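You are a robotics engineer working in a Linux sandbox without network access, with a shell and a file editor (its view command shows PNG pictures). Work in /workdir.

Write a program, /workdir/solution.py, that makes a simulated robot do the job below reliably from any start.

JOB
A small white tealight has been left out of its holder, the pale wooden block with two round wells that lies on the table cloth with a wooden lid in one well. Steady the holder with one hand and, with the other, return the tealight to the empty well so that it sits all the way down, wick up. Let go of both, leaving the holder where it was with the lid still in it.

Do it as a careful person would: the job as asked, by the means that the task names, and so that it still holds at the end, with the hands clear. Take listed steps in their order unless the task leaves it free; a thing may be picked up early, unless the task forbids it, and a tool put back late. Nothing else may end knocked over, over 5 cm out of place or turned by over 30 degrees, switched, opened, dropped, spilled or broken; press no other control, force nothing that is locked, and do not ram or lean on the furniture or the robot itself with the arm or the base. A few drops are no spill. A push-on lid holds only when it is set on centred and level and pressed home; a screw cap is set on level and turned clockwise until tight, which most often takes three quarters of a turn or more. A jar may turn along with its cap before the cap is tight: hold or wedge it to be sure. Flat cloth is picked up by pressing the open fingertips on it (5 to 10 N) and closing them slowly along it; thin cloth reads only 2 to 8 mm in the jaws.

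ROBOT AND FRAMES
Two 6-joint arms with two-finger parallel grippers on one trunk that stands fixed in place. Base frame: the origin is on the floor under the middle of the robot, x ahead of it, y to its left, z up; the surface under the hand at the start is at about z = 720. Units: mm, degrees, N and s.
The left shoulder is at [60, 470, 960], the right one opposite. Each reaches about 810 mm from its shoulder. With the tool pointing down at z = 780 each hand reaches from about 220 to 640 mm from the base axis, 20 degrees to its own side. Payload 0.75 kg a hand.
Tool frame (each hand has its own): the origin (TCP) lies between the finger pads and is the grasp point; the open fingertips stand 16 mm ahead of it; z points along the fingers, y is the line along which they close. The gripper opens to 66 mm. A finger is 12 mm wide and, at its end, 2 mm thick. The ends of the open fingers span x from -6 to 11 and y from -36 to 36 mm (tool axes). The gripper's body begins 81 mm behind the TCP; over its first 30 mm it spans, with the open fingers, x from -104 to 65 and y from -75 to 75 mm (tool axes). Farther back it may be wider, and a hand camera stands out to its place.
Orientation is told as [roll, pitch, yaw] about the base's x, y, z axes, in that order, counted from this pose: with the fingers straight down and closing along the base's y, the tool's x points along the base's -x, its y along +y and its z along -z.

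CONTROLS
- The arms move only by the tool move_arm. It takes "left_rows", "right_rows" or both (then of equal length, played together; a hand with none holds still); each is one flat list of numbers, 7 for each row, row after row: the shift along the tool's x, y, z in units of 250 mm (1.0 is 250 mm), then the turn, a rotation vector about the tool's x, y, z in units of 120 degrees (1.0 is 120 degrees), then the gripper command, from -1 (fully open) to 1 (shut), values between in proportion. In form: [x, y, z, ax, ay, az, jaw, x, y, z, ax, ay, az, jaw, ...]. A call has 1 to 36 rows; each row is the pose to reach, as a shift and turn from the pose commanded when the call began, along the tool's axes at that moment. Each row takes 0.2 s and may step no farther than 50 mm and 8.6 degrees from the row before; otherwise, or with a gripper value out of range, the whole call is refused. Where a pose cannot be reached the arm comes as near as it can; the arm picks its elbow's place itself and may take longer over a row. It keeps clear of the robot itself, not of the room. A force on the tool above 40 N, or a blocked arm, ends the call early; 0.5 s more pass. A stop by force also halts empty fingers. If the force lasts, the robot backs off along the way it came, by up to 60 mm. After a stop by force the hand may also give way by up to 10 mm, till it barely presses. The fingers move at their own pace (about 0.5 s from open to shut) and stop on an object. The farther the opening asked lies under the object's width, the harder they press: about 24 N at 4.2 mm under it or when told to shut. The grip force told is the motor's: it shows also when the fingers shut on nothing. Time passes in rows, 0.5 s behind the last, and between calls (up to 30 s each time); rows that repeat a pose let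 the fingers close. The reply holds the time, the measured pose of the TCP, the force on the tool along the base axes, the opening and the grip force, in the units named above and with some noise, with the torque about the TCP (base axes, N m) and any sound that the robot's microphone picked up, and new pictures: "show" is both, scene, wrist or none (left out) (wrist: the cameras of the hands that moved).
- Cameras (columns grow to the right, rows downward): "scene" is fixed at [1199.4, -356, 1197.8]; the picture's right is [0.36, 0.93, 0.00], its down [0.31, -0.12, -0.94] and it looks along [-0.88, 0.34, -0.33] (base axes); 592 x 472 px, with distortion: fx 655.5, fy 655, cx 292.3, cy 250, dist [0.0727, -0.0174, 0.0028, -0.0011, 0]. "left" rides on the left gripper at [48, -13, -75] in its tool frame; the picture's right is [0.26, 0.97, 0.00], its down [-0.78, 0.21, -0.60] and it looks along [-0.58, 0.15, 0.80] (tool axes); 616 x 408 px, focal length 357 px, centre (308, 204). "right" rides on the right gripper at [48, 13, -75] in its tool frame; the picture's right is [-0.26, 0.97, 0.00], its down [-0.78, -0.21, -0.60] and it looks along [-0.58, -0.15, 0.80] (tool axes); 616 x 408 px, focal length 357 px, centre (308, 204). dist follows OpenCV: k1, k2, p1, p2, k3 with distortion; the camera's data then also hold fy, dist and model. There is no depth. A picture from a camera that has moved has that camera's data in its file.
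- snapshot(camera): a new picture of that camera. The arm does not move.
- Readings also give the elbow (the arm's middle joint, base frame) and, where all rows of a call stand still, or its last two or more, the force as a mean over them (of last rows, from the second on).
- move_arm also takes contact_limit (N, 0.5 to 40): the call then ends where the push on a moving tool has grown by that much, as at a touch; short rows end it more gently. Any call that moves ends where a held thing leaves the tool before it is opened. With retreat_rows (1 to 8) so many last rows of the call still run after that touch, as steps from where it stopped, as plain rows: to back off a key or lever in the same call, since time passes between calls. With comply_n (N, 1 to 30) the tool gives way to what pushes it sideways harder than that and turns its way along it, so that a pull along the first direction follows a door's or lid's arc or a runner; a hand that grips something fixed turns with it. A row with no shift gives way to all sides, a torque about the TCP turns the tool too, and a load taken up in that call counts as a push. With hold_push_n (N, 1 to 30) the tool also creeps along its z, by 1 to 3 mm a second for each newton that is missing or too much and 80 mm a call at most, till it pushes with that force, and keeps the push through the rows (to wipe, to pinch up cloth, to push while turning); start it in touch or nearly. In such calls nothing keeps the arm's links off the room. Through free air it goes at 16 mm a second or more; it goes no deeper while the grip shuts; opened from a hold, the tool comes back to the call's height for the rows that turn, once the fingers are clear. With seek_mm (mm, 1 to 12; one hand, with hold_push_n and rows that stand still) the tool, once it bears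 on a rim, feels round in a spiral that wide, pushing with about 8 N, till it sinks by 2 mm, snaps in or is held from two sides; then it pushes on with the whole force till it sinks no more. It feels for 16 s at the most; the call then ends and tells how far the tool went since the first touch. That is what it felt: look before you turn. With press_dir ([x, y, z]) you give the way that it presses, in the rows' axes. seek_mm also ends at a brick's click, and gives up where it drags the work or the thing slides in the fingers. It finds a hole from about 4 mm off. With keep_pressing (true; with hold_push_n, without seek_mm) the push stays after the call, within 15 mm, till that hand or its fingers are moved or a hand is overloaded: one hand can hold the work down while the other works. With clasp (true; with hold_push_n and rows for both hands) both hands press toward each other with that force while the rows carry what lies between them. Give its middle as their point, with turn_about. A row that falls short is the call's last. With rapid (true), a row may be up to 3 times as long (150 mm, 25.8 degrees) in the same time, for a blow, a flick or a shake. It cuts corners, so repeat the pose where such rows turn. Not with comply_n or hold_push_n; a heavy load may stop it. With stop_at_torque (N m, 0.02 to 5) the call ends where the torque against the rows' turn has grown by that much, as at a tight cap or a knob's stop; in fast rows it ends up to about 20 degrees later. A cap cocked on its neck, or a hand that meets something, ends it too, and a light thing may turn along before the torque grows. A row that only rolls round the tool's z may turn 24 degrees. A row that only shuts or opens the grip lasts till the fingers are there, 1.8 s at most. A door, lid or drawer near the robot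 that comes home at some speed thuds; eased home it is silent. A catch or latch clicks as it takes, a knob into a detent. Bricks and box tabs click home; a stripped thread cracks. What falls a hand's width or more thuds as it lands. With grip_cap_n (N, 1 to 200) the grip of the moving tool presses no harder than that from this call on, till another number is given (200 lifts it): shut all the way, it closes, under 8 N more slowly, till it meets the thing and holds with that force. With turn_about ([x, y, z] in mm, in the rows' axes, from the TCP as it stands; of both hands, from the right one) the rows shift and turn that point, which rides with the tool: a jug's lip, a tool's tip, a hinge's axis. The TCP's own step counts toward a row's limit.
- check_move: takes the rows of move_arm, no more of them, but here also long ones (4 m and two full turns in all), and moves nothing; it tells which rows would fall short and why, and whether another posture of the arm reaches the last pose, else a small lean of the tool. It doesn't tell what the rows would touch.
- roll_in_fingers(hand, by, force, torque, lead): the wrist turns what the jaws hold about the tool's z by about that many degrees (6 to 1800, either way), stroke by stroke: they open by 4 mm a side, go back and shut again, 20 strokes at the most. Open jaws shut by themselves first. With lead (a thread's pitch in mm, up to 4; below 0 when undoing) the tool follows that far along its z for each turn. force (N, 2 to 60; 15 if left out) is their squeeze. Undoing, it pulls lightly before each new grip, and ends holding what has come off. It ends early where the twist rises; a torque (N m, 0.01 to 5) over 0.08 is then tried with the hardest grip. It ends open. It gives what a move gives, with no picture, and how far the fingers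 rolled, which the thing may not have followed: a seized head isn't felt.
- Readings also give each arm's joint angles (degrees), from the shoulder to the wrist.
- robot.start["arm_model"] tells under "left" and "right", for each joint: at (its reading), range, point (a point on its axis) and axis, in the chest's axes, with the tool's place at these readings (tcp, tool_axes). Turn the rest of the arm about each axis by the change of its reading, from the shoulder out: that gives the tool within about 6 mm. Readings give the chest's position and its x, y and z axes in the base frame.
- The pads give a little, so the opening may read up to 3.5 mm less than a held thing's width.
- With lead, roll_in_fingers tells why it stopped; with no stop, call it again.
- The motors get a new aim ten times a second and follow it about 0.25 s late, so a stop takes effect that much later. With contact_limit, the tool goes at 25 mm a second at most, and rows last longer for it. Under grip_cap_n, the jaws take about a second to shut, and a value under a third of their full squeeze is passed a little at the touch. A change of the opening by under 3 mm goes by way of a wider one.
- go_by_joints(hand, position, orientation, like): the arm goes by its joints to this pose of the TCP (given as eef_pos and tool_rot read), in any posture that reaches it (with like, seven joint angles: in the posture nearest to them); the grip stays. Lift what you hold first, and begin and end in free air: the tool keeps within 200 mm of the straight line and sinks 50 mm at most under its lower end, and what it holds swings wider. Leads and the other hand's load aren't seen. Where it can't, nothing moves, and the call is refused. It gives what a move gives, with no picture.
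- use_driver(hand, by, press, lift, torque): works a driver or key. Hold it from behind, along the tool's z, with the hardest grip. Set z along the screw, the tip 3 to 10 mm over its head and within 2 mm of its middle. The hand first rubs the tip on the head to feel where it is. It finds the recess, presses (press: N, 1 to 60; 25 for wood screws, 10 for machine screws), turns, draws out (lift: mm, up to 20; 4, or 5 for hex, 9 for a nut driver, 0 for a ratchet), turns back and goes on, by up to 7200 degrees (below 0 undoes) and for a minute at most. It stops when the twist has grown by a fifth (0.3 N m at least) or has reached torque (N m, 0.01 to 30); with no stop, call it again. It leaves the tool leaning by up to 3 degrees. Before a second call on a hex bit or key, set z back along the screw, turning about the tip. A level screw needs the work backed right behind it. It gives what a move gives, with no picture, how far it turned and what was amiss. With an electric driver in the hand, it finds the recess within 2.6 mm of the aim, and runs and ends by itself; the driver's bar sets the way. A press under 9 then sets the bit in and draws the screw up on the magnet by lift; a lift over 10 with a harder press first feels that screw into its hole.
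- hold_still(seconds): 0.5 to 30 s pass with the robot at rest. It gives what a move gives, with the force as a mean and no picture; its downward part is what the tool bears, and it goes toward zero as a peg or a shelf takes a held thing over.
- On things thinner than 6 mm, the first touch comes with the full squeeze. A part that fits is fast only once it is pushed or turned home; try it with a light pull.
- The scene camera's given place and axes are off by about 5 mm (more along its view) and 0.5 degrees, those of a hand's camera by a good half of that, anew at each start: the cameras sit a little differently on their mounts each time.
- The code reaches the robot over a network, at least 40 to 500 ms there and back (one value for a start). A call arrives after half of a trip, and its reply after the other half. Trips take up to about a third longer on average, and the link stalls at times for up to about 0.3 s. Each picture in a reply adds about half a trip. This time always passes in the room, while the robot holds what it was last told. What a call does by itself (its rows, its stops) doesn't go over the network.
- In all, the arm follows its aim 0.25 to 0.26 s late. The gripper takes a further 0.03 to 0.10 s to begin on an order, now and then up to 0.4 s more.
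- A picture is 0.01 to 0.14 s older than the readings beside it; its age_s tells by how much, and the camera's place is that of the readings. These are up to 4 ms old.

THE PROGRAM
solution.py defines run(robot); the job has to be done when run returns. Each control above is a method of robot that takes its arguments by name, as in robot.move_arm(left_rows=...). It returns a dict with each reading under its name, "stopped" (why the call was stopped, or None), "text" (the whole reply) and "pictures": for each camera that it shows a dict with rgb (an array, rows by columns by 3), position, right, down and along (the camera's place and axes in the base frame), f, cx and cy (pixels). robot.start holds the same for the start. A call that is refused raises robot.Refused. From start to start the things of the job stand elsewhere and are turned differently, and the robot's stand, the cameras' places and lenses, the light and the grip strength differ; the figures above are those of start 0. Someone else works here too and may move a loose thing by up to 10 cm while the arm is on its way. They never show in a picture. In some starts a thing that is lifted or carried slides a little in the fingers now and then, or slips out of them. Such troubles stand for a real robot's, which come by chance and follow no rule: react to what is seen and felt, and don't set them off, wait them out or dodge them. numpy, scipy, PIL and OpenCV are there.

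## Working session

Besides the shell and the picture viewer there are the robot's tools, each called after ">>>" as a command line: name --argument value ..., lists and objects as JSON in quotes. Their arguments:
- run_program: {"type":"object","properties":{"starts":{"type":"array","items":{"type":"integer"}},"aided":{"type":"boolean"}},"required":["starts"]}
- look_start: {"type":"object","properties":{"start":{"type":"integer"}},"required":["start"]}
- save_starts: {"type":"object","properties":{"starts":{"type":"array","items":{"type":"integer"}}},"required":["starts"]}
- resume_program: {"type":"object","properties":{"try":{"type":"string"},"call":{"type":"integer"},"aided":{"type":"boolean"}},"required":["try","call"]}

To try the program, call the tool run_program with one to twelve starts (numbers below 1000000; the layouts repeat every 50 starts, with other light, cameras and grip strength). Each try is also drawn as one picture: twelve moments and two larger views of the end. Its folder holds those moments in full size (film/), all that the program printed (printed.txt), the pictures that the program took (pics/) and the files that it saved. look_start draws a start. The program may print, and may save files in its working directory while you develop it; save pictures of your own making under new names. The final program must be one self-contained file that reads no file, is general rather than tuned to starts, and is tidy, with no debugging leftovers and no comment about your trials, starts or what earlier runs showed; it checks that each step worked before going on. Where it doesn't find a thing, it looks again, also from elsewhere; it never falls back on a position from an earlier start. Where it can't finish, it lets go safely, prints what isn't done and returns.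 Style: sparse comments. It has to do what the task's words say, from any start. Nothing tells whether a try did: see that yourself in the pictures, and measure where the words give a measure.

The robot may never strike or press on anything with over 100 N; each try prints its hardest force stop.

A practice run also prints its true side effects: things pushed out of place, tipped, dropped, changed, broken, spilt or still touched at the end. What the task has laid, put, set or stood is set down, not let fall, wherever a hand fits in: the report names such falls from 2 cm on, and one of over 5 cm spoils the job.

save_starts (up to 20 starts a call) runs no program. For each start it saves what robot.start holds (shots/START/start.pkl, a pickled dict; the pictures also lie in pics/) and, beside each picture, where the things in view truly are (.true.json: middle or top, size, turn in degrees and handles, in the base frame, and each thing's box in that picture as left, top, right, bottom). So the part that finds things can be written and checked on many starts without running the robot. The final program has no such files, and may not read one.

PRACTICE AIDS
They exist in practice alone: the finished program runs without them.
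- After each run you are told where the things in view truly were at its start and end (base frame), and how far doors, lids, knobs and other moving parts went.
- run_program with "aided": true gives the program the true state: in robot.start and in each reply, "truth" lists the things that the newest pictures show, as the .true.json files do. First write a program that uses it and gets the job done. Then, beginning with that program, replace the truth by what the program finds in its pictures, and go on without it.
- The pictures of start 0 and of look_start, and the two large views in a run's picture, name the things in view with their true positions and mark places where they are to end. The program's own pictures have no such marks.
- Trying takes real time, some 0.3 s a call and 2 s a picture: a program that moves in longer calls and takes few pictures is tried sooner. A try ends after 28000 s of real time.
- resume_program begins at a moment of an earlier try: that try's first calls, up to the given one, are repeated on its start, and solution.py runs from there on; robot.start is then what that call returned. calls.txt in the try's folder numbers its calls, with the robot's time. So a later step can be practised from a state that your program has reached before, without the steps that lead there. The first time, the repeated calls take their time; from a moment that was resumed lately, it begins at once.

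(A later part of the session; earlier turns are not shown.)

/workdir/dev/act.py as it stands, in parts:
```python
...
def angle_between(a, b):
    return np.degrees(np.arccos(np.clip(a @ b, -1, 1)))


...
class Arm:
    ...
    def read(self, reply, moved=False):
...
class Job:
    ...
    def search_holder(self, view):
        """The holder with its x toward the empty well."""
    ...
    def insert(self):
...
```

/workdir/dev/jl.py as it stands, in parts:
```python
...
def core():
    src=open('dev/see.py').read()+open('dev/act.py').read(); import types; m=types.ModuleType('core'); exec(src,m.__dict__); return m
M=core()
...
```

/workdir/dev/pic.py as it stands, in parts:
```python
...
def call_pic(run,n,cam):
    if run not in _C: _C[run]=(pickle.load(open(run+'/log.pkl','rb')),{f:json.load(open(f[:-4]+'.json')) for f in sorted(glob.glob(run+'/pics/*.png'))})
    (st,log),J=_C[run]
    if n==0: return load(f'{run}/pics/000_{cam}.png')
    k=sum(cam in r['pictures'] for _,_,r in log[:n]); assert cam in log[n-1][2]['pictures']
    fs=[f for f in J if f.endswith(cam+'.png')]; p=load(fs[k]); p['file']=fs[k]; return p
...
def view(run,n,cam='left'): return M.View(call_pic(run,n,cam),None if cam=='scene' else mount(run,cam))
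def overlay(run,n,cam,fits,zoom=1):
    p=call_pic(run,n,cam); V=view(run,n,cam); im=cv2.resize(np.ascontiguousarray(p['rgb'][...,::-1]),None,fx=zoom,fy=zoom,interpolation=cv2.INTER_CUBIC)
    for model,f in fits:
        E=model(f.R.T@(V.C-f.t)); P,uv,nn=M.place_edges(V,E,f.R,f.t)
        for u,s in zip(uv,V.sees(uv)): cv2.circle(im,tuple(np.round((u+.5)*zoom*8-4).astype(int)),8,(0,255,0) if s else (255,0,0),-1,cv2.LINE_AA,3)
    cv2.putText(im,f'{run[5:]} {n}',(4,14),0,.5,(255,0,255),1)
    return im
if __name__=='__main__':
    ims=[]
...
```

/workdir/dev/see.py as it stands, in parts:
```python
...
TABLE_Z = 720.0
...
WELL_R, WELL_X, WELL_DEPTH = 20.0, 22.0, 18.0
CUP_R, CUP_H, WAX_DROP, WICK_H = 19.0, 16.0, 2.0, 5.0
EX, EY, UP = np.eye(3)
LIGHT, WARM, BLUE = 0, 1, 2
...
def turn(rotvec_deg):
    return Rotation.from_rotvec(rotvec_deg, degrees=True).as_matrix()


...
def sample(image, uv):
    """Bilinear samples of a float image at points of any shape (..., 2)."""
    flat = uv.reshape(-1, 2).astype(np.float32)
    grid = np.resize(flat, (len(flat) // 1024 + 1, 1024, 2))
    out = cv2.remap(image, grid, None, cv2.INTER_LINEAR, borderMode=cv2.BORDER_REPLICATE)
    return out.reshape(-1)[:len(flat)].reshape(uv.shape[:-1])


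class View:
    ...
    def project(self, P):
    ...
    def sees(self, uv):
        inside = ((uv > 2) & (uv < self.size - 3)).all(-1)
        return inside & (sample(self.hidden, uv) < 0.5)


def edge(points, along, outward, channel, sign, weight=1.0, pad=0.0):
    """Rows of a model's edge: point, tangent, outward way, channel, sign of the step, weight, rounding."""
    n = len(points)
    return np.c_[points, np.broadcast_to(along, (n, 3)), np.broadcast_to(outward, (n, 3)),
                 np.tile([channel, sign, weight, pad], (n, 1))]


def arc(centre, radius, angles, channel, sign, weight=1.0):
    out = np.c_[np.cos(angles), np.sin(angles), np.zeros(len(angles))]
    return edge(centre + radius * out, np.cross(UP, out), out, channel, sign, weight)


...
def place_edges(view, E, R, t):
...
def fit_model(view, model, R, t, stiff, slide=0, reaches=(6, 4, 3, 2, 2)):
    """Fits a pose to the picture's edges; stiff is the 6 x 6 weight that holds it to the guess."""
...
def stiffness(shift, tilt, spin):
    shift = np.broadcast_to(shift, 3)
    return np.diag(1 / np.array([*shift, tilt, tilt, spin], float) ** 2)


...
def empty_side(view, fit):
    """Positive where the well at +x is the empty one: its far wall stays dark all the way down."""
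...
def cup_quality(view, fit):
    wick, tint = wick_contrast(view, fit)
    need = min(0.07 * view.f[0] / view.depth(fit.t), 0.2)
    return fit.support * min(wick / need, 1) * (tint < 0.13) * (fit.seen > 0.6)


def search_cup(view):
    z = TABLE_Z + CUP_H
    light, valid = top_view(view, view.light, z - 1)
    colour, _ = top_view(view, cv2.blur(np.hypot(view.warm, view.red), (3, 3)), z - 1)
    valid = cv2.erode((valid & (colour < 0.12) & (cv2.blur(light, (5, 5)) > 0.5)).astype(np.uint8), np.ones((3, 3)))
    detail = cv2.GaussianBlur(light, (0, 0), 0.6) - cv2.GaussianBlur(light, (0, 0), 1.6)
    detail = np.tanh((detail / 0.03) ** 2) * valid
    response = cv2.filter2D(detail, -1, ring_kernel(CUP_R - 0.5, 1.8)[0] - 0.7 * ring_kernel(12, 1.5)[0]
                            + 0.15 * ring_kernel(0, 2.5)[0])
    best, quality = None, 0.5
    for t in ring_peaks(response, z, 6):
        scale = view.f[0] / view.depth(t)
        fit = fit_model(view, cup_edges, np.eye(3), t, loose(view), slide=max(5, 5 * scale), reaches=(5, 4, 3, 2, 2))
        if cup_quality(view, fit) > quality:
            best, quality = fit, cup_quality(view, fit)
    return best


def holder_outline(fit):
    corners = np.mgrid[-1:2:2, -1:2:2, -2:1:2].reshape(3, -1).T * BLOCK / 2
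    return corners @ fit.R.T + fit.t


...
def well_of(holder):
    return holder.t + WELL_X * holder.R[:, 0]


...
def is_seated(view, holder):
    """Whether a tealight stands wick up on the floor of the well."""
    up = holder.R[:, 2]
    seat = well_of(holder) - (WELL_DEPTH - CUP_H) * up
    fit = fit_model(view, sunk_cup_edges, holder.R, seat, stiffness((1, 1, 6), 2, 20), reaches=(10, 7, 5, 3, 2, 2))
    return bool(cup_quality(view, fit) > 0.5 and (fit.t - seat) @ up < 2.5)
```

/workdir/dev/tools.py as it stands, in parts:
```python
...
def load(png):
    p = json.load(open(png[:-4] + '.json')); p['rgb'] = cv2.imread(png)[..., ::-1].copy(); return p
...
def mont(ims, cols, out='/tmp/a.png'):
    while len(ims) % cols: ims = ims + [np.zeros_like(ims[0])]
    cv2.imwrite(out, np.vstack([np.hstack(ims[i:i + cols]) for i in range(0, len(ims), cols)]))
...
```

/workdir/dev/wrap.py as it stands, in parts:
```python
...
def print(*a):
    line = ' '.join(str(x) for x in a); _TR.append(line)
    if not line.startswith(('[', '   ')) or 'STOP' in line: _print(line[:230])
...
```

View /tmp/a.png

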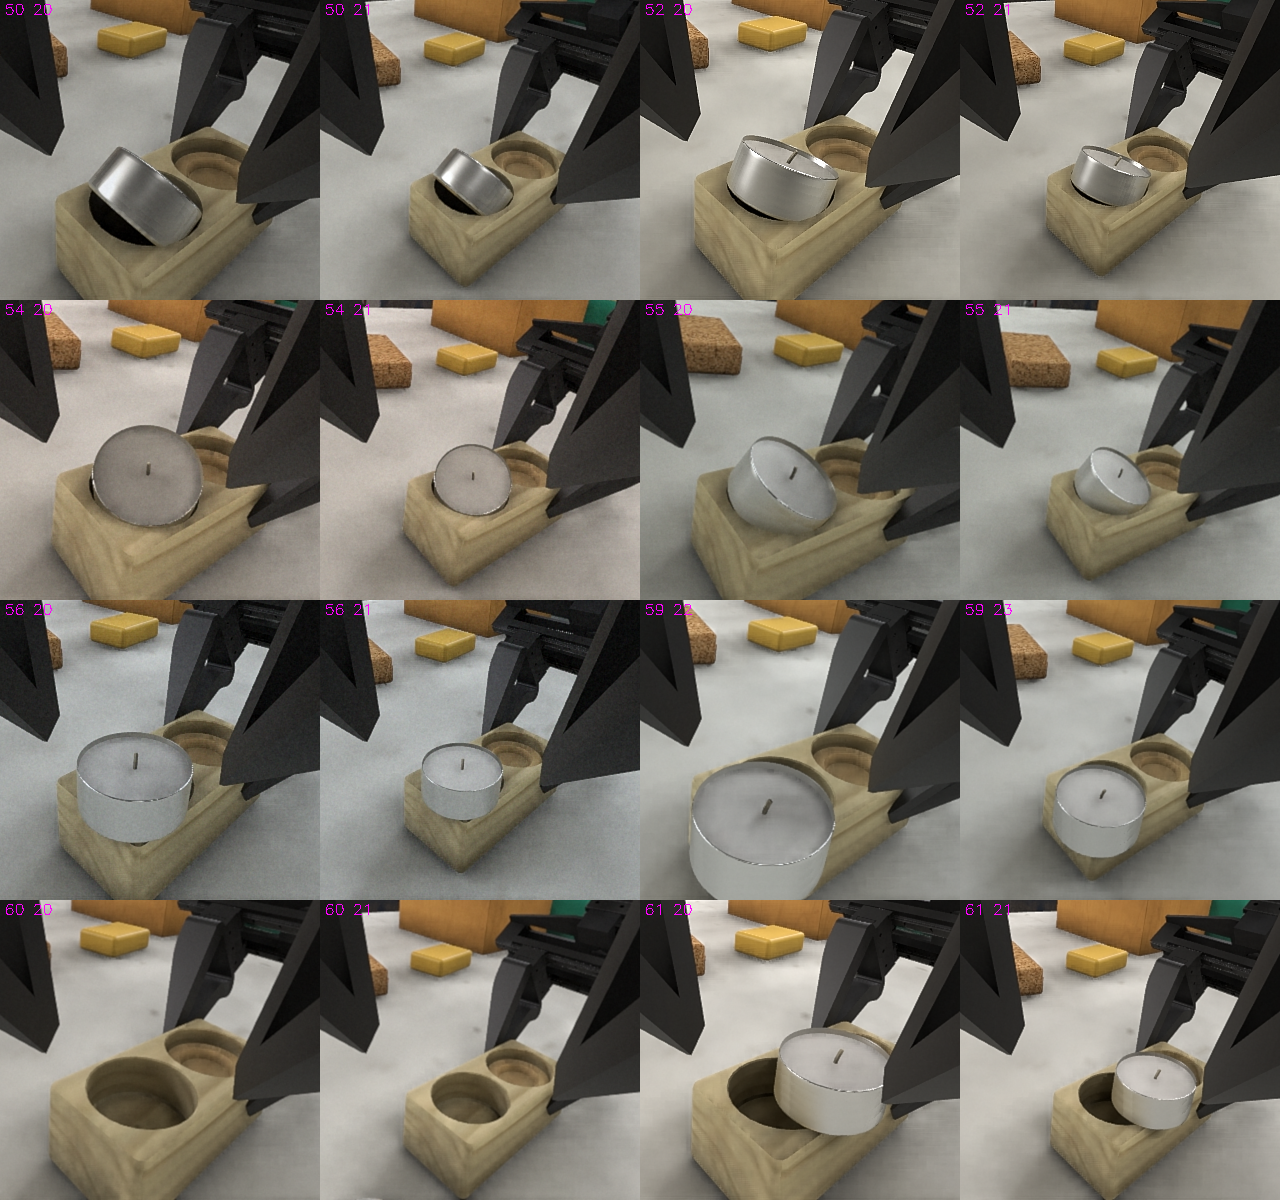

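```bash
cd /workdir; cat > dev/t3.py <<'E'
import sys; sys.path.insert(0,'dev')
from pic import *
globals().update({k:v for k,v in M.__dict__.items() if not k.startswith('__') and k not in('view',)})
import time
def tin_edges(eye):
    """The tin's outline in any pose and against any ground; origin in its middle."""
    facing = np.arctan2(eye[1], eye[0])
    graze = np.arccos(min(CUP_R / max(np.hypot(*eye[:2]), 1e-6), 1))
    parts = []
    for s in (-1, 1):
        angles = np.linspace(-np.pi, np.pi, 48, endpoint=False)
        if s * eye[2] < CUP_H / 2:
            angles = angles[abs(angles) < graze]
        parts.append(arc(s * CUP_H / 2 * UP, CUP_R, facing + angles, BLUE, 0))
        out = np.array([np.cos(facing + s * graze), np.sin(facing + s * graze), 0])
        if graze > 0.4:
            parts.append(edge(CUP_R * out + np.linspace(-6, 6, 6)[:, None] * UP, UP, out, BLUE, 0))
    return np.vstack(parts)

def edge_score(view, image, E, R, t):
    _, uv, normal = place_edges(view, E, R, t)
    step = abs(sample(image, uv + 2.5 * normal) - sample(image, uv - 2.5 * normal))
    return (np.tanh(step / 0.1) * view.sees(uv)).sum() / (len(E) + 10)

def search_cocked(view, holder):
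    up = holder.R[:, 2]; t = well_of(holder) + 2.5 * up
    image = cv2.GaussianBlur(view.channels[BLUE], (0, 0), 2)
    tries = []
    for tilt, way in itertools.product(range(15, 66, 10), np.radians(np.arange(0, 360, 15))):
        R = holder.R @ turn(tilt * np.array([np.cos(way), np.sin(way), 0]))
        def model(eye, R=R):
            E = tin_edges(eye)
            return E[(E[:, :3] @ R.T + t - holder.t) @ up > 0.5]
        tries.append((edge_score(view, image, model(R.T @ (view.C - t)), R, t), R, model))
    tries.sort(key=lambda x: -x[0])
    return sorted([fit_model(view, model, R, t, stiffness(1.5, 6, 6), reaches=(7, 5, 3, 2, 2)) for _, R, model in tries[:10]], key=lambda f: -f.support)
if __name__=='__main__':
  ims=[]
  for s in range(50,62):
    run=f'runs/013_start{s}'; st,log=pickle.load(open(run+'/log.pkl','rb')); n=len(log)
    h0=search_holder(view(run,7)); h0=h0 if h0.R[1,0]>0 else h0._replace(R=h0.R@turn(180*UP))
    h0=fit_model(view(run,8),holder_edges,h0.R,h0.t,stiffness(5,2,2),slide=30)
    for k in (n-4,n-3):
        V=view(run,k); h=fit_model(V,holder_edges,h0.R,h0.t,stiffness(5,2,2),slide=30); t0=time.time()
        fs=search_cocked(V,h); f=fs[0]
        print(s,k,'holder',h.t-h0.t,f'{h.support:.2f}',search_holder(V) is not None,'empty',f'{empty_side(V,h):.2f}','cocked',[(round(f.support,2),*np.round((f.R[:,2]@h.R)[:2],2)) for f in fs[:3]].__repr__().replace('np.float64',''),(f.t-well_of(h))@h.R,f'{time.time()-t0:.2f}')
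        im=overlay(run,k,'left',[(tin_edges,f),(holder_edges,h)])[:300,130:450]
        if s<56: ims.append(np.ascontiguousarray(im[::-1,::-1]))
  mont(ims,4)
E
python3 dev/t3.py
```

```text
50 20 holder [-0.51 -0.29  0.09] 0.69 False empty 0.17 cocked [((0.59), (-0.73), (0.03)), ((0.56), (-0.68), (0.07)), ((0.53), (-0.73), (-0.0))] [1.09 0.29 2.68] 0.31
50 21 holder [ 1.36 -1.78  0.59] 0.84 True empty 0.22 cocked [((0.63), (-0.77), (-0.0)), ((0.61), (-0.69), (0.05)), ((0.55), (-0.67), (0.03))] [ 1.14 -0.2   1.87] 0.32
51 20 holder [0.1  0.05 0.3 ] 0.75 True empty 0.16 cocked [((0.64), (-0.62), (-0.03)), ((0.63), (-0.62), (-0.03)), ((0.63), (-0.62), (-0.03))] [0.98 0.4  2.51] 0.41
51 21 holder [ 0.56 -0.75 -0.26] 0.83 True empty 0.18 cocked [((0.61), (-0.63), (-0.04)), ((0.6), (-0.63), (-0.05)), ((0.59), (-0.62), (-0.05))] [1.01 0.29 2.16] 0.43
52 20 holder [0.02 0.   0.36] 0.68 False empty 0.08 cocked [((0.83), (-0.41), (-0.05)), ((0.82), (-0.4), (-0.05)), ((0.82), (-0.4), (-0.05))] [-0.2   0.05  3.2 ] 0.29
52 21 holder [ 1.79 -0.64  0.48] 0.76 True empty 0.16 cocked [((0.84), (-0.4), (-0.05)), ((0.82), (-0.4), (-0.05)), ((0.81), (-0.4), (-0.06))] [-0.23  0.08  3.09] 0.30
53 20 holder [0.07 0.21 0.25] 0.63 False empty 0.04 cocked [((0.8), (-0.46), (-0.03)), ((0.78), (-0.46), (-0.03)), ((0.77), (-0.46), (-0.03))] [0.46 0.34 3.49] 0.36
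53 21 holder [ 0.27 -1.48  0.73] 0.67 False empty 0.11 cocked [((0.78), (-0.47), (-0.01)), ((0.73), (-0.45), (-0.03)), ((0.72), (-0.45), (-0.03))] [0.47 0.02 2.97] 0.36
54 20 holder [-0.39  0.12 -0.24] 0.55 False empty -0.02 cocked [((0.97), (0.39), (0.31)), ((0.96), (0.46), (0.34)), ((0.95), (0.41), (0.3))] [0.41 0.98 3.94] 0.31
54 21 holder [-0.18 -0.8  -1.53] 0.61 False empty -0.09 cocked [((0.91), (0.39), (0.39)), ((0.88), (0.7), (0.44)), ((0.85), (0.32), (0.33))] [ 0.08 -0.33  3.04] 0.39
55 20 holder [0.31 4.38 0.71] 0.30 False empty -0.10 cocked [((0.54), (0.83), (-0.24)), ((0.47), (0.7), (0.43)), ((0.47), (0.82), (-0.22))] [-0.2   0.71  2.26] 0.27
55 21 holder [-0.84 -1.   -1.73] 0.68 False empty -0.05 cocked [((0.91), (-0.33), (0.24)), ((0.91), (-0.33), (0.25)), ((0.88), (-0.33), (0.25))] [-0.2  -0.18  1.84] 0.21
56 20 holder [-0.75 -0.27 -1.2 ] 0.52 False empty -0.15 cocked [((0.61), (0.75), (0.44)), ((0.58), (0.05), (0.07)), ((0.56), (0.05), (0.07))] [1.08 0.46 0.06] 0.27
56 21 holder [ 0.87 -0.84 -0.08] 0.57 False empty -0.19 cocked [((0.67), (0.71), (0.44)), ((0.67), (0.72), (0.44)), ((0.61), (0.09), (-0.01))] [ 1.64  0.61 -0.09] 0.28
57 20 holder [-0.57 -0.52 -0.64] 0.49 False empty -0.03 cocked [((0.41), (-0.22), (-0.3)), ((0.39), (-0.19), (-0.04)), ((0.39), (-0.19), (-0.04))] [ 0.43 -1.15  2.95] 0.32
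57 21 holder [ 0.29 -0.73 -1.61] 0.63 False empty -0.21 cocked [((0.48), (-0.35), (-0.2)), ((0.44), (-0.57), (-0.34)), ((0.44), (-0.32), (-0.27))] [ 1.09 -0.08  1.85] 0.33
58 20 holder [-0.4   0.49  0.12] 0.55 False empty -0.04 cocked [((0.33), (-0.29), (-0.44)), ((0.33), (-0.44), (-0.41)), ((0.32), (-0.27), (-0.35))] [ 0.09 -0.09  3.01] 0.29
58 21 holder [-0.53 -0.35 -1.07] 0.65 False empty -0.20 cocked [((0.48), (-0.48), (-0.48)), ((0.41), (-0.46), (-0.33)), ((0.39), (-0.46), (-0.33))] [1.41 0.04 0.05] 0.34
59 22 holder [ 0.32  0.33 -0.09] 0.71 False empty -0.07 cocked [((0.37), (-0.08), (-0.75)), ((0.31), (-0.24), (-0.58)), ((0.3), (-0.14), (-0.45))] [ 2.31 -2.81  3.18] 0.25
59 23 holder [ 0.84 -1.28  0.37] 0.80 True empty -0.19 cocked [((0.52), (0.0), (-0.82)), ((0.42), (-0.03), (-0.84)), ((0.4), (-0.04), (-0.84))] [ 2.1  -2.25  2.72] 0.29
60 20 holder [-0.3   0.06  0.12] 0.95 True empty 0.32 cocked [((0.39), (0.18), (-0.43)), ((0.38), (0.2), (-0.43)), ((0.36), (0.16), (-0.43))] [-0.12  0.61  1.63] 0.26
60 21 holder [ 0.88  0.57 -1.65] 0.99 True empty 0.29 cocked [((0.39), (-0.31), (-0.3)), ((0.39), (-0.3), (-0.32)), ((0.38), (0.22), (-0.46))] [ 1.18 -0.07  0.82] 0.26
61 20 holder [-0.01  0.32  0.48] 0.56 False empty 0.37 cocked [((0.38), (0.41), (-0.69)), ((0.36), (0.16), (-0.88)), ((0.35), (0.1), (-0.87))] [ 0.62 -0.31  2.31] 0.27
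61 21 holder [-0.23 -0.54 -0.45] 0.64 False empty 0.44 cocked [((0.4), (-0.16), (-0.84)), ((0.35), (0.22), (-0.47)), ((0.34), (-0.16), (0.89))] [-0.73 -0.02  3.63] 0.27
```

View /tmp/a.png

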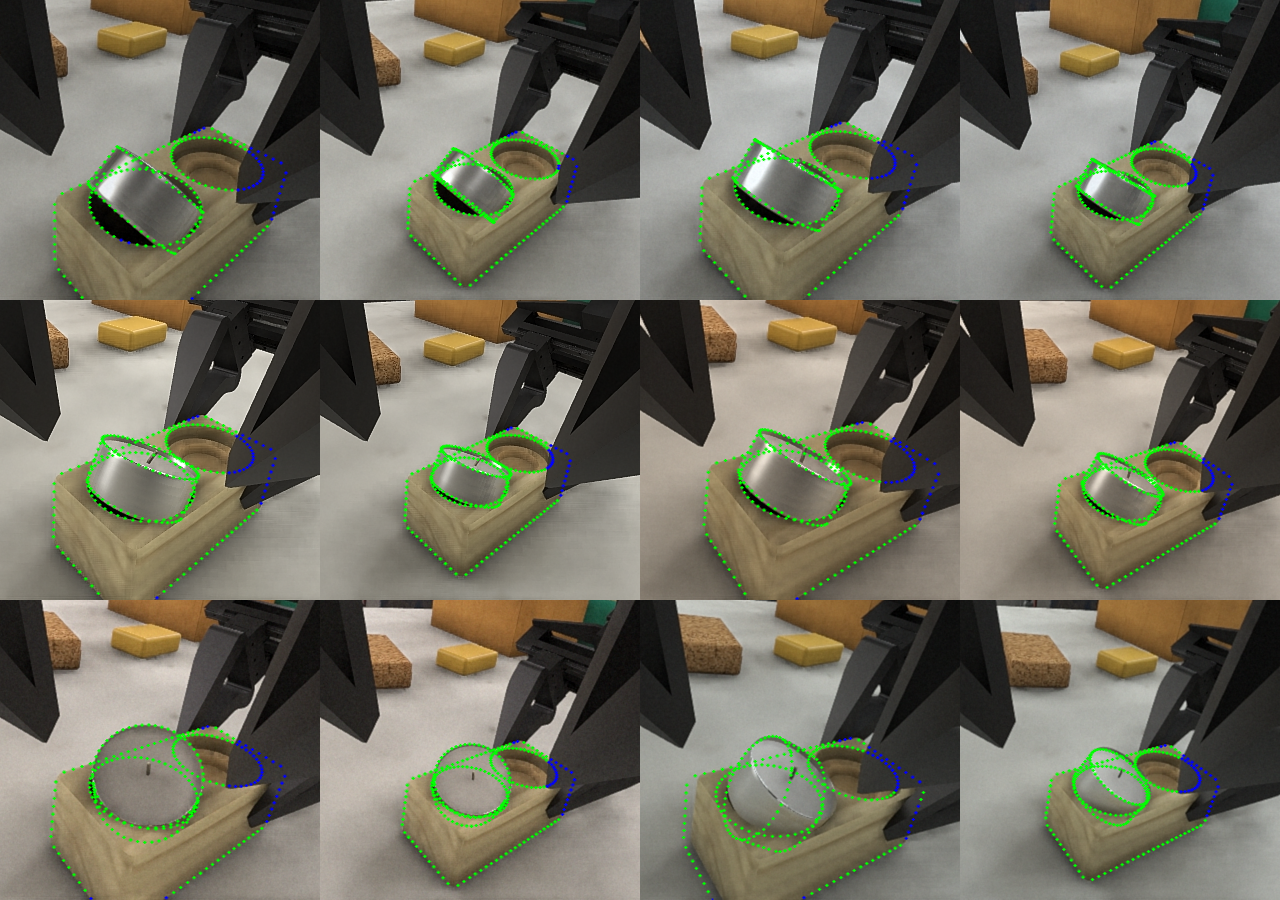

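```bash
cd /workdir; grep -h "seated True" runs/01[02]*/trace.txt | awk '{printf "%s | ", $0} NR%3==0{print ""}' | tr -s ' ' | sed 's/seated True//g'; cat > dev/t4.py <<'E'
import sys; sys.path.insert(0,'dev')
from t3 import *
src=open('dev/see.py').read(); i=src.index('def search_cup'); j=src.index('def holder_outline')
exec(src[i:j].replace('def search_cup(view):\n    z = TABLE_Z + CUP_H','def search_cup2(view, z):'))
for s in range(50,62):
    run=f'runs/013_start{s}'; st,log=pickle.load(open(run+'/log.pkl','rb')); n=len(log)
    h0=search_holder(view(run,7)); h0=h0 if h0.R[1,0]>0 else h0._replace(R=h0.R@turn(180*UP))
    h0=fit_model(view(run,8),holder_edges,h0.R,h0.t,stiffness(5,2,2),slide=30)
    for k in (n-4,n-3,n-2):
        V=view(run,k); h=max((fit_model(V,holder_edges,h0.R,h0.t,stiffness(5,2,2),slide=sl) for sl in (0,30)),key=lambda f:f.support)
        f=search_cup2(V,h.t[2]+CUP_H); g=search_cup2(V,736)
        d=lambda f:None if f is None else f'{(f.t-well_of(h))@h.R} {f.support:.2f} q{cup_quality(V,f):.2f} tilt {angle_between(f.R[:,2],h.R[:,2]):.0f}'
        print(s,k,f'{h.support:.2f}','seated',is_seated(V,h),'top',d(f),'table',d(g))
E
python3 dev/t4.py
```

```text
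  [-0.4 -0.1 -0.9] 0.82 [45.9 0.8] |  [-0.3 -0. -0.8] 0.80 [57. 0.9] |  [0. 0.4 1.4] 0.97 [53.3 0.9] | 
  [0.2 0.5 1.2] 0.98 [57.3 0.9] |  [-0.5 -0.1 -1.1] 0.88 [51.5 0.8] |  [-0.2 -0.2 -1.1] 0.82 [44.4 0.8] | 
  [-0.3 -0.1 -0.9] 0.78 [51.1 0.9] |  [-0.2 -0.1 0.7] 0.93 [49.2 0.9] |  [-0.2 0.1 -0.2] 0.68 [58.9 0.9] | 
  [-0. 0.6 1.3] 0.91 [55.7 1. ] |  [-0.3 -0.2 -0.5] 0.76 [60.2 0.8] |  [-0.2 -0.2 -1.1] 0.82 [52.1 0.9] | 
  [-0.3 -0.1 -0.6] 0.70 [52. 1.1] |  [-0.3 -0.3 -0.4] 0.72 [53.5 1. ] |  [-0.5 -0.5 -0.3] 0.85 [45.3 0.9] | 
  [-0.5 -0.2 -1.2] 0.88 [47.6 1. ] |  [0.1 0.3 1.4] 0.92 [53.6 0.7] |  [0.5 0.5 1.5] 0.93 [54.9 0.7] | 
  [-0.7 -0.3 -0.3] 0.80 [46.4 1. ] |  [-0.2 -0.1 -0.8] 0.82 [47.4 0.8] |  [-0.4 -0. -0.7] 0.82 [50.7 1. ] | 
  [-0.3 0. -0.8] 0.75 [51.7 0.9] |  [-0.3 -0.3 -1. ] 0.85 [44.5 1. ] |  [-0.3 -0.1 -1.2] 0.82 [49.2 0.9] | 
  [-0.2 0.1 1.1] 0.84 [51.2 0.9] |  [-0.2 0. 1. ] 0.92 [56.4 0.8] |  [-0.4 -0.1 -0.9] 0.78 [59.3 0.8] | 
  [-0.3 -0.1 -1. ] 0.78 [59.1 0.8] |  [-0.5 -0.2 -0.2] 0.75 [51.3 0.9] |  [-0.2 -0. 0.8] 0.87 [52. 1.] | 
  [-0.1 0.1 1.3] 0.93 [56.2 0.9] |  [0.2 0.3 1.3] 0.93 [54.1 0.9] |  [-0.5 -0.4 0.1] 0.75 [45.9 1. ] | 
  [-0.4 -0.3 -0.2] 0.75 [43.1 0.8] | 50 20 0.69 seated False top None table None
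50 21 0.84 seated False top None table None
50 22 0.87 seated False top None table None
51 20 0.75 seated False top None table None
51 21 0.83 seated False top None table None
51 22 0.86 seated False top None table None
52 20 0.68 seated False top None table None
52 21 0.76 seated False top None table [-24.13 -22.79 -11.72] 0.53 q0.53 tilt 14
52 22 0.81 seated False top None table None
53 20 0.63 seated False top None table None
53 21 0.67 seated False top None table None
53 22 0.76 seated False top None table None
54 20 0.56 seated False top None table None
54 21 0.61 seated False top None table None
54 22 0.67 seated False top None table None
55 20 0.54 seated False top None table None
55 21 0.68 seated False top None table None
55 22 0.71 seated False top None table None
56 20 0.52 seated False top [11.89  6.14 17.36] 0.86 q0.86 tilt 1 table None
56 21 0.57 seated False top [12.25  6.91 18.07] 0.90 q0.90 tilt 0 table None
56 22 0.63 seated False top [13.35  7.7  18.9 ] 0.82 q0.82 tilt 0 table [-40.13 -34.93 -22.31] 0.61 q0.61 tilt 10
57 20 0.49 seated False top [18.53  8.97 17.28] 0.86 q0.86 tilt 2 table None
57 21 0.63 seated False top [18.7   9.58 18.02] 0.96 q0.96 tilt 0 table [-21.02 -20.23 -10.59] 0.70 q0.62 tilt 10
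57 22 0.68 seated False top [19.34  9.8  18.24] 0.93 q0.93 tilt 1 table [-2.28 -7.72  1.38] 0.60 q0.60 tilt 5
58 20 0.55 seated False top [19.35 11.76 16.74] 0.89 q0.89 tilt 2 table None
58 21 0.65 seated True top [19.81 12.9  17.6 ] 0.95 q0.95 tilt 1 table None
58 22 0.80 seated True top [20.91 13.98 17.93] 0.94 q0.94 tilt 1 table [20.69 13.8  17.66] 0.92 q0.92 tilt 2
59 22 0.71 seated False top [23.89 17.64 17.58] 0.88 q0.88 tilt 2 table None
59 23 0.80 seated True top [26.12 20.17 21.29] 0.52 q0.52 tilt 5 table [-3.35 -4.63 -1.1 ] 0.50 q0.50 tilt 7
59 24 0.81 seated True top [25.47 18.84 19.18] 0.74 q0.74 tilt 0 table None
60 20 0.95 seated False top None table None
60 21 0.99 seated False top None table None
60 22 0.99 seated False top None table None
61 20 0.56 seated False top [-11.29  11.2   14.41] 0.77 q0.77 tilt 2 table None
61 21 0.64 seated False top [-8.09 13.31 17.99] 0.73 q0.73 tilt 1 table None
61 22 0.69 seated False top [-7.33 13.54 18.52] 0.74 q0.74 tilt 1 table None
```

```bash
cd /workdir; cat > dev/t5.py <<'E'
import sys; sys.path.insert(0,'dev')
from t3 import *
def bare(view, holder):
    g = np.mgrid[-44:44.1:1, -20.5:20.6:1].reshape(2, -1).T
    g = g[np.hypot(abs(g[:, 0]) - WELL_X, g[:, 1]) > WELL_R + 1.2]
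    uv = view.project(np.c_[g, np.zeros(len(g))] @ holder.R.T + holder.t)
    uv = uv[view.sees(uv)]
    r=sample(view.warm, uv) / sample(view.light, uv)
    return f'{len(uv)} pct {np.percentile(r,[2,5,10,50])} bad {np.mean(r<0.5*np.percentile(r,75)):.3f}'
for s in range(50,62):
    run=f'runs/013_start{s}'; st,log=pickle.load(open(run+'/log.pkl','rb')); n=len(log)
    h0=search_holder(view(run,7)); h0=h0 if h0.R[1,0]>0 else h0._replace(R=h0.R@turn(180*UP))
    h0=fit_model(view(run,8),holder_edges,h0.R,h0.t,stiffness(5,2,2),slide=30)
    for k in (8,n-4):
        V=view(run,k); h=max((fit_model(V,holder_edges,h0.R,h0.t,stiffness(5,2,2),slide=sl) for sl in (0,30)),key=lambda f:f.support)
        print(s,k,f'{h.support:.2f}',bare(V,h))
for run in sorted(glob.glob('runs/012_*')):
    T=open(run+'/trace.txt').read()
    for m in list(re.finditer(r'\[(\d+)\] inspect_holder \[(.*?)\]',T))[-2:]:
        V=view(run,int(m[1])); h=max((fit_model(V,holder_edges,turn([0,0,90+a]),np.array(m[2].split(),float),stiffness(2,4,4),reaches=(12,9,6,4,3,2,2)) for a in (-4,0,4)),key=lambda f:f.support)
        print(run,m[1],f'{h.support:.2f}',bare(V,h), f'{empty_side(V,h):.2f}')
E
python3 dev/t5.py
```

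```text
50 8 0.94 873 pct [0.21 0.22 0.23 0.24] bad 0.000
50 20 0.69 773 pct [-0.    0.01  0.22  0.25] bad 0.074
51 8 0.95 857 pct [0.2  0.21 0.22 0.24] bad 0.000
51 20 0.75 764 pct [-0.01  0.17  0.21  0.24] bad 0.046
52 8 0.91 872 pct [0.21 0.22 0.23 0.24] bad 0.000
52 20 0.68 766 pct [0.   0.01 0.04 0.24] bad 0.183
53 8 0.97 801 pct [0.21 0.22 0.23 0.25] bad 0.000
53 20 0.63 759 pct [0.01 0.02 0.09 0.25] bad 0.136
54 8 0.99 812 pct [0.19 0.2  0.21 0.24] bad 0.000
54 20 0.56 775 pct [0.03 0.03 0.04 0.24] bad 0.329
55 8 0.99 787 pct [0.2  0.21 0.22 0.24] bad 0.000
55 20 0.54 765 pct [-0.02 -0.02 -0.01  0.24] bad 0.288
56 8 0.95 826 pct [0.21 0.22 0.22 0.24] bad 0.000
56 20 0.52 751 pct [-0.01 -0.01 -0.    0.04] bad 0.554
57 8 0.94 864 pct [0.21 0.22 0.23 0.25] bad 0.000
57 20 0.49 780 pct [-0.01 -0.01 -0.    0.05] bad 0.526
58 8 0.92 844 pct [0.21 0.21 0.22 0.24] bad 0.000
58 20 0.55 756 pct [-0.01 -0.01 -0.    0.23] bad 0.324
59 8 0.99 807 pct [0.21 0.21 0.22 0.24] bad 0.000
59 22 0.71 770 pct [-0.01 -0.01 -0.    0.23] bad 0.270
60 8 0.96 883 pct [0.2  0.2  0.22 0.24] bad 0.000
60 20 0.95 786 pct [0.2  0.21 0.22 0.24] bad 0.000
61 8 0.91 885 pct [0.21 0.21 0.22 0.24] bad 0.000
61 20 0.56 795 pct [-0.01 -0.01 -0.01  0.07] bad 0.507
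runs/012_start10 25 0.89 888 pct [0.2  0.2  0.21 0.23] bad 0.000 -0.11
runs/012_start10 29 0.95 878 pct [0.16 0.17 0.18 0.2 ] bad 0.001 -0.16
runs/012_start11 25 0.80 842 pct [0.21 0.21 0.22 0.24] bad 0.000 -0.10
runs/012_start11 29 0.92 859 pct [0.16 0.17 0.19 0.21] bad 0.000 -0.15
runs/012_start12 30 0.87 888 pct [0.18 0.2  0.22 0.24] bad 0.000 -0.09
runs/012_start12 34 0.88 887 pct [0.16 0.17 0.18 0.21] bad 0.001 -0.14
runs/012_start13 27 0.89 813 pct [0.2  0.21 0.22 0.24] bad 0.000 -0.12
runs/012_start13 31 0.88 795 pct [0.17 0.18 0.19 0.21] bad 0.000 -0.16
runs/012_start14 33 0.88 832 pct [0.2  0.2  0.21 0.23] bad 0.000 -0.12
runs/012_start14 37 0.97 816 pct [0.16 0.18 0.19 0.21] bad 0.001 -0.15
runs/012_start16 33 0.91 883 pct [0.21 0.21 0.22 0.24] bad 0.000 -0.10
runs/012_start16 37 0.97 857 pct [0.15 0.18 0.19 0.21] bad 0.001 -0.13
runs/012_start3 26 0.93 794 pct [0.21 0.21 0.22 0.24] bad 0.000 -0.10
runs/012_start3 30 0.94 799 pct [0.17 0.18 0.19 0.21] bad 0.000 -0.11
runs/012_start4 25 0.88 804 pct [0.21 0.22 0.23 0.25] bad 0.000 -0.10
runs/012_start4 29 0.89 812 pct [0.17 0.18 0.19 0.21] bad 0.000 -0.14
runs/012_start5 41 0.88 798 pct [0.21 0.22 0.22 0.24] bad 0.000 -0.11
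runs/012_start5 45 0.94 799 pct [0.18 0.19 0.2  0.22] bad 0.001 -0.12
runs/012_start6 115 0.85 793 pct [0.21 0.21 0.22 0.23] bad 0.000 -0.11
runs/012_start6 119 0.86 883 pct [0.17 0.18 0.19 0.21] bad 0.000 -0.15
runs/012_start7 42 0.87 898 pct [0.21 0.22 0.23 0.25] bad 0.000 -0.11
runs/012_start7 46 0.82 907 pct [0.16 0.18 0.18 0.21] bad 0.001 -0.15
runs/012_start8 25 0.88 823 pct [0.19 0.19 0.21 0.24] bad 0.000 -0.11
runs/012_start8 29 0.94 832 pct [0.16 0.17 0.18 0.21] bad 0.001 -0.16
```

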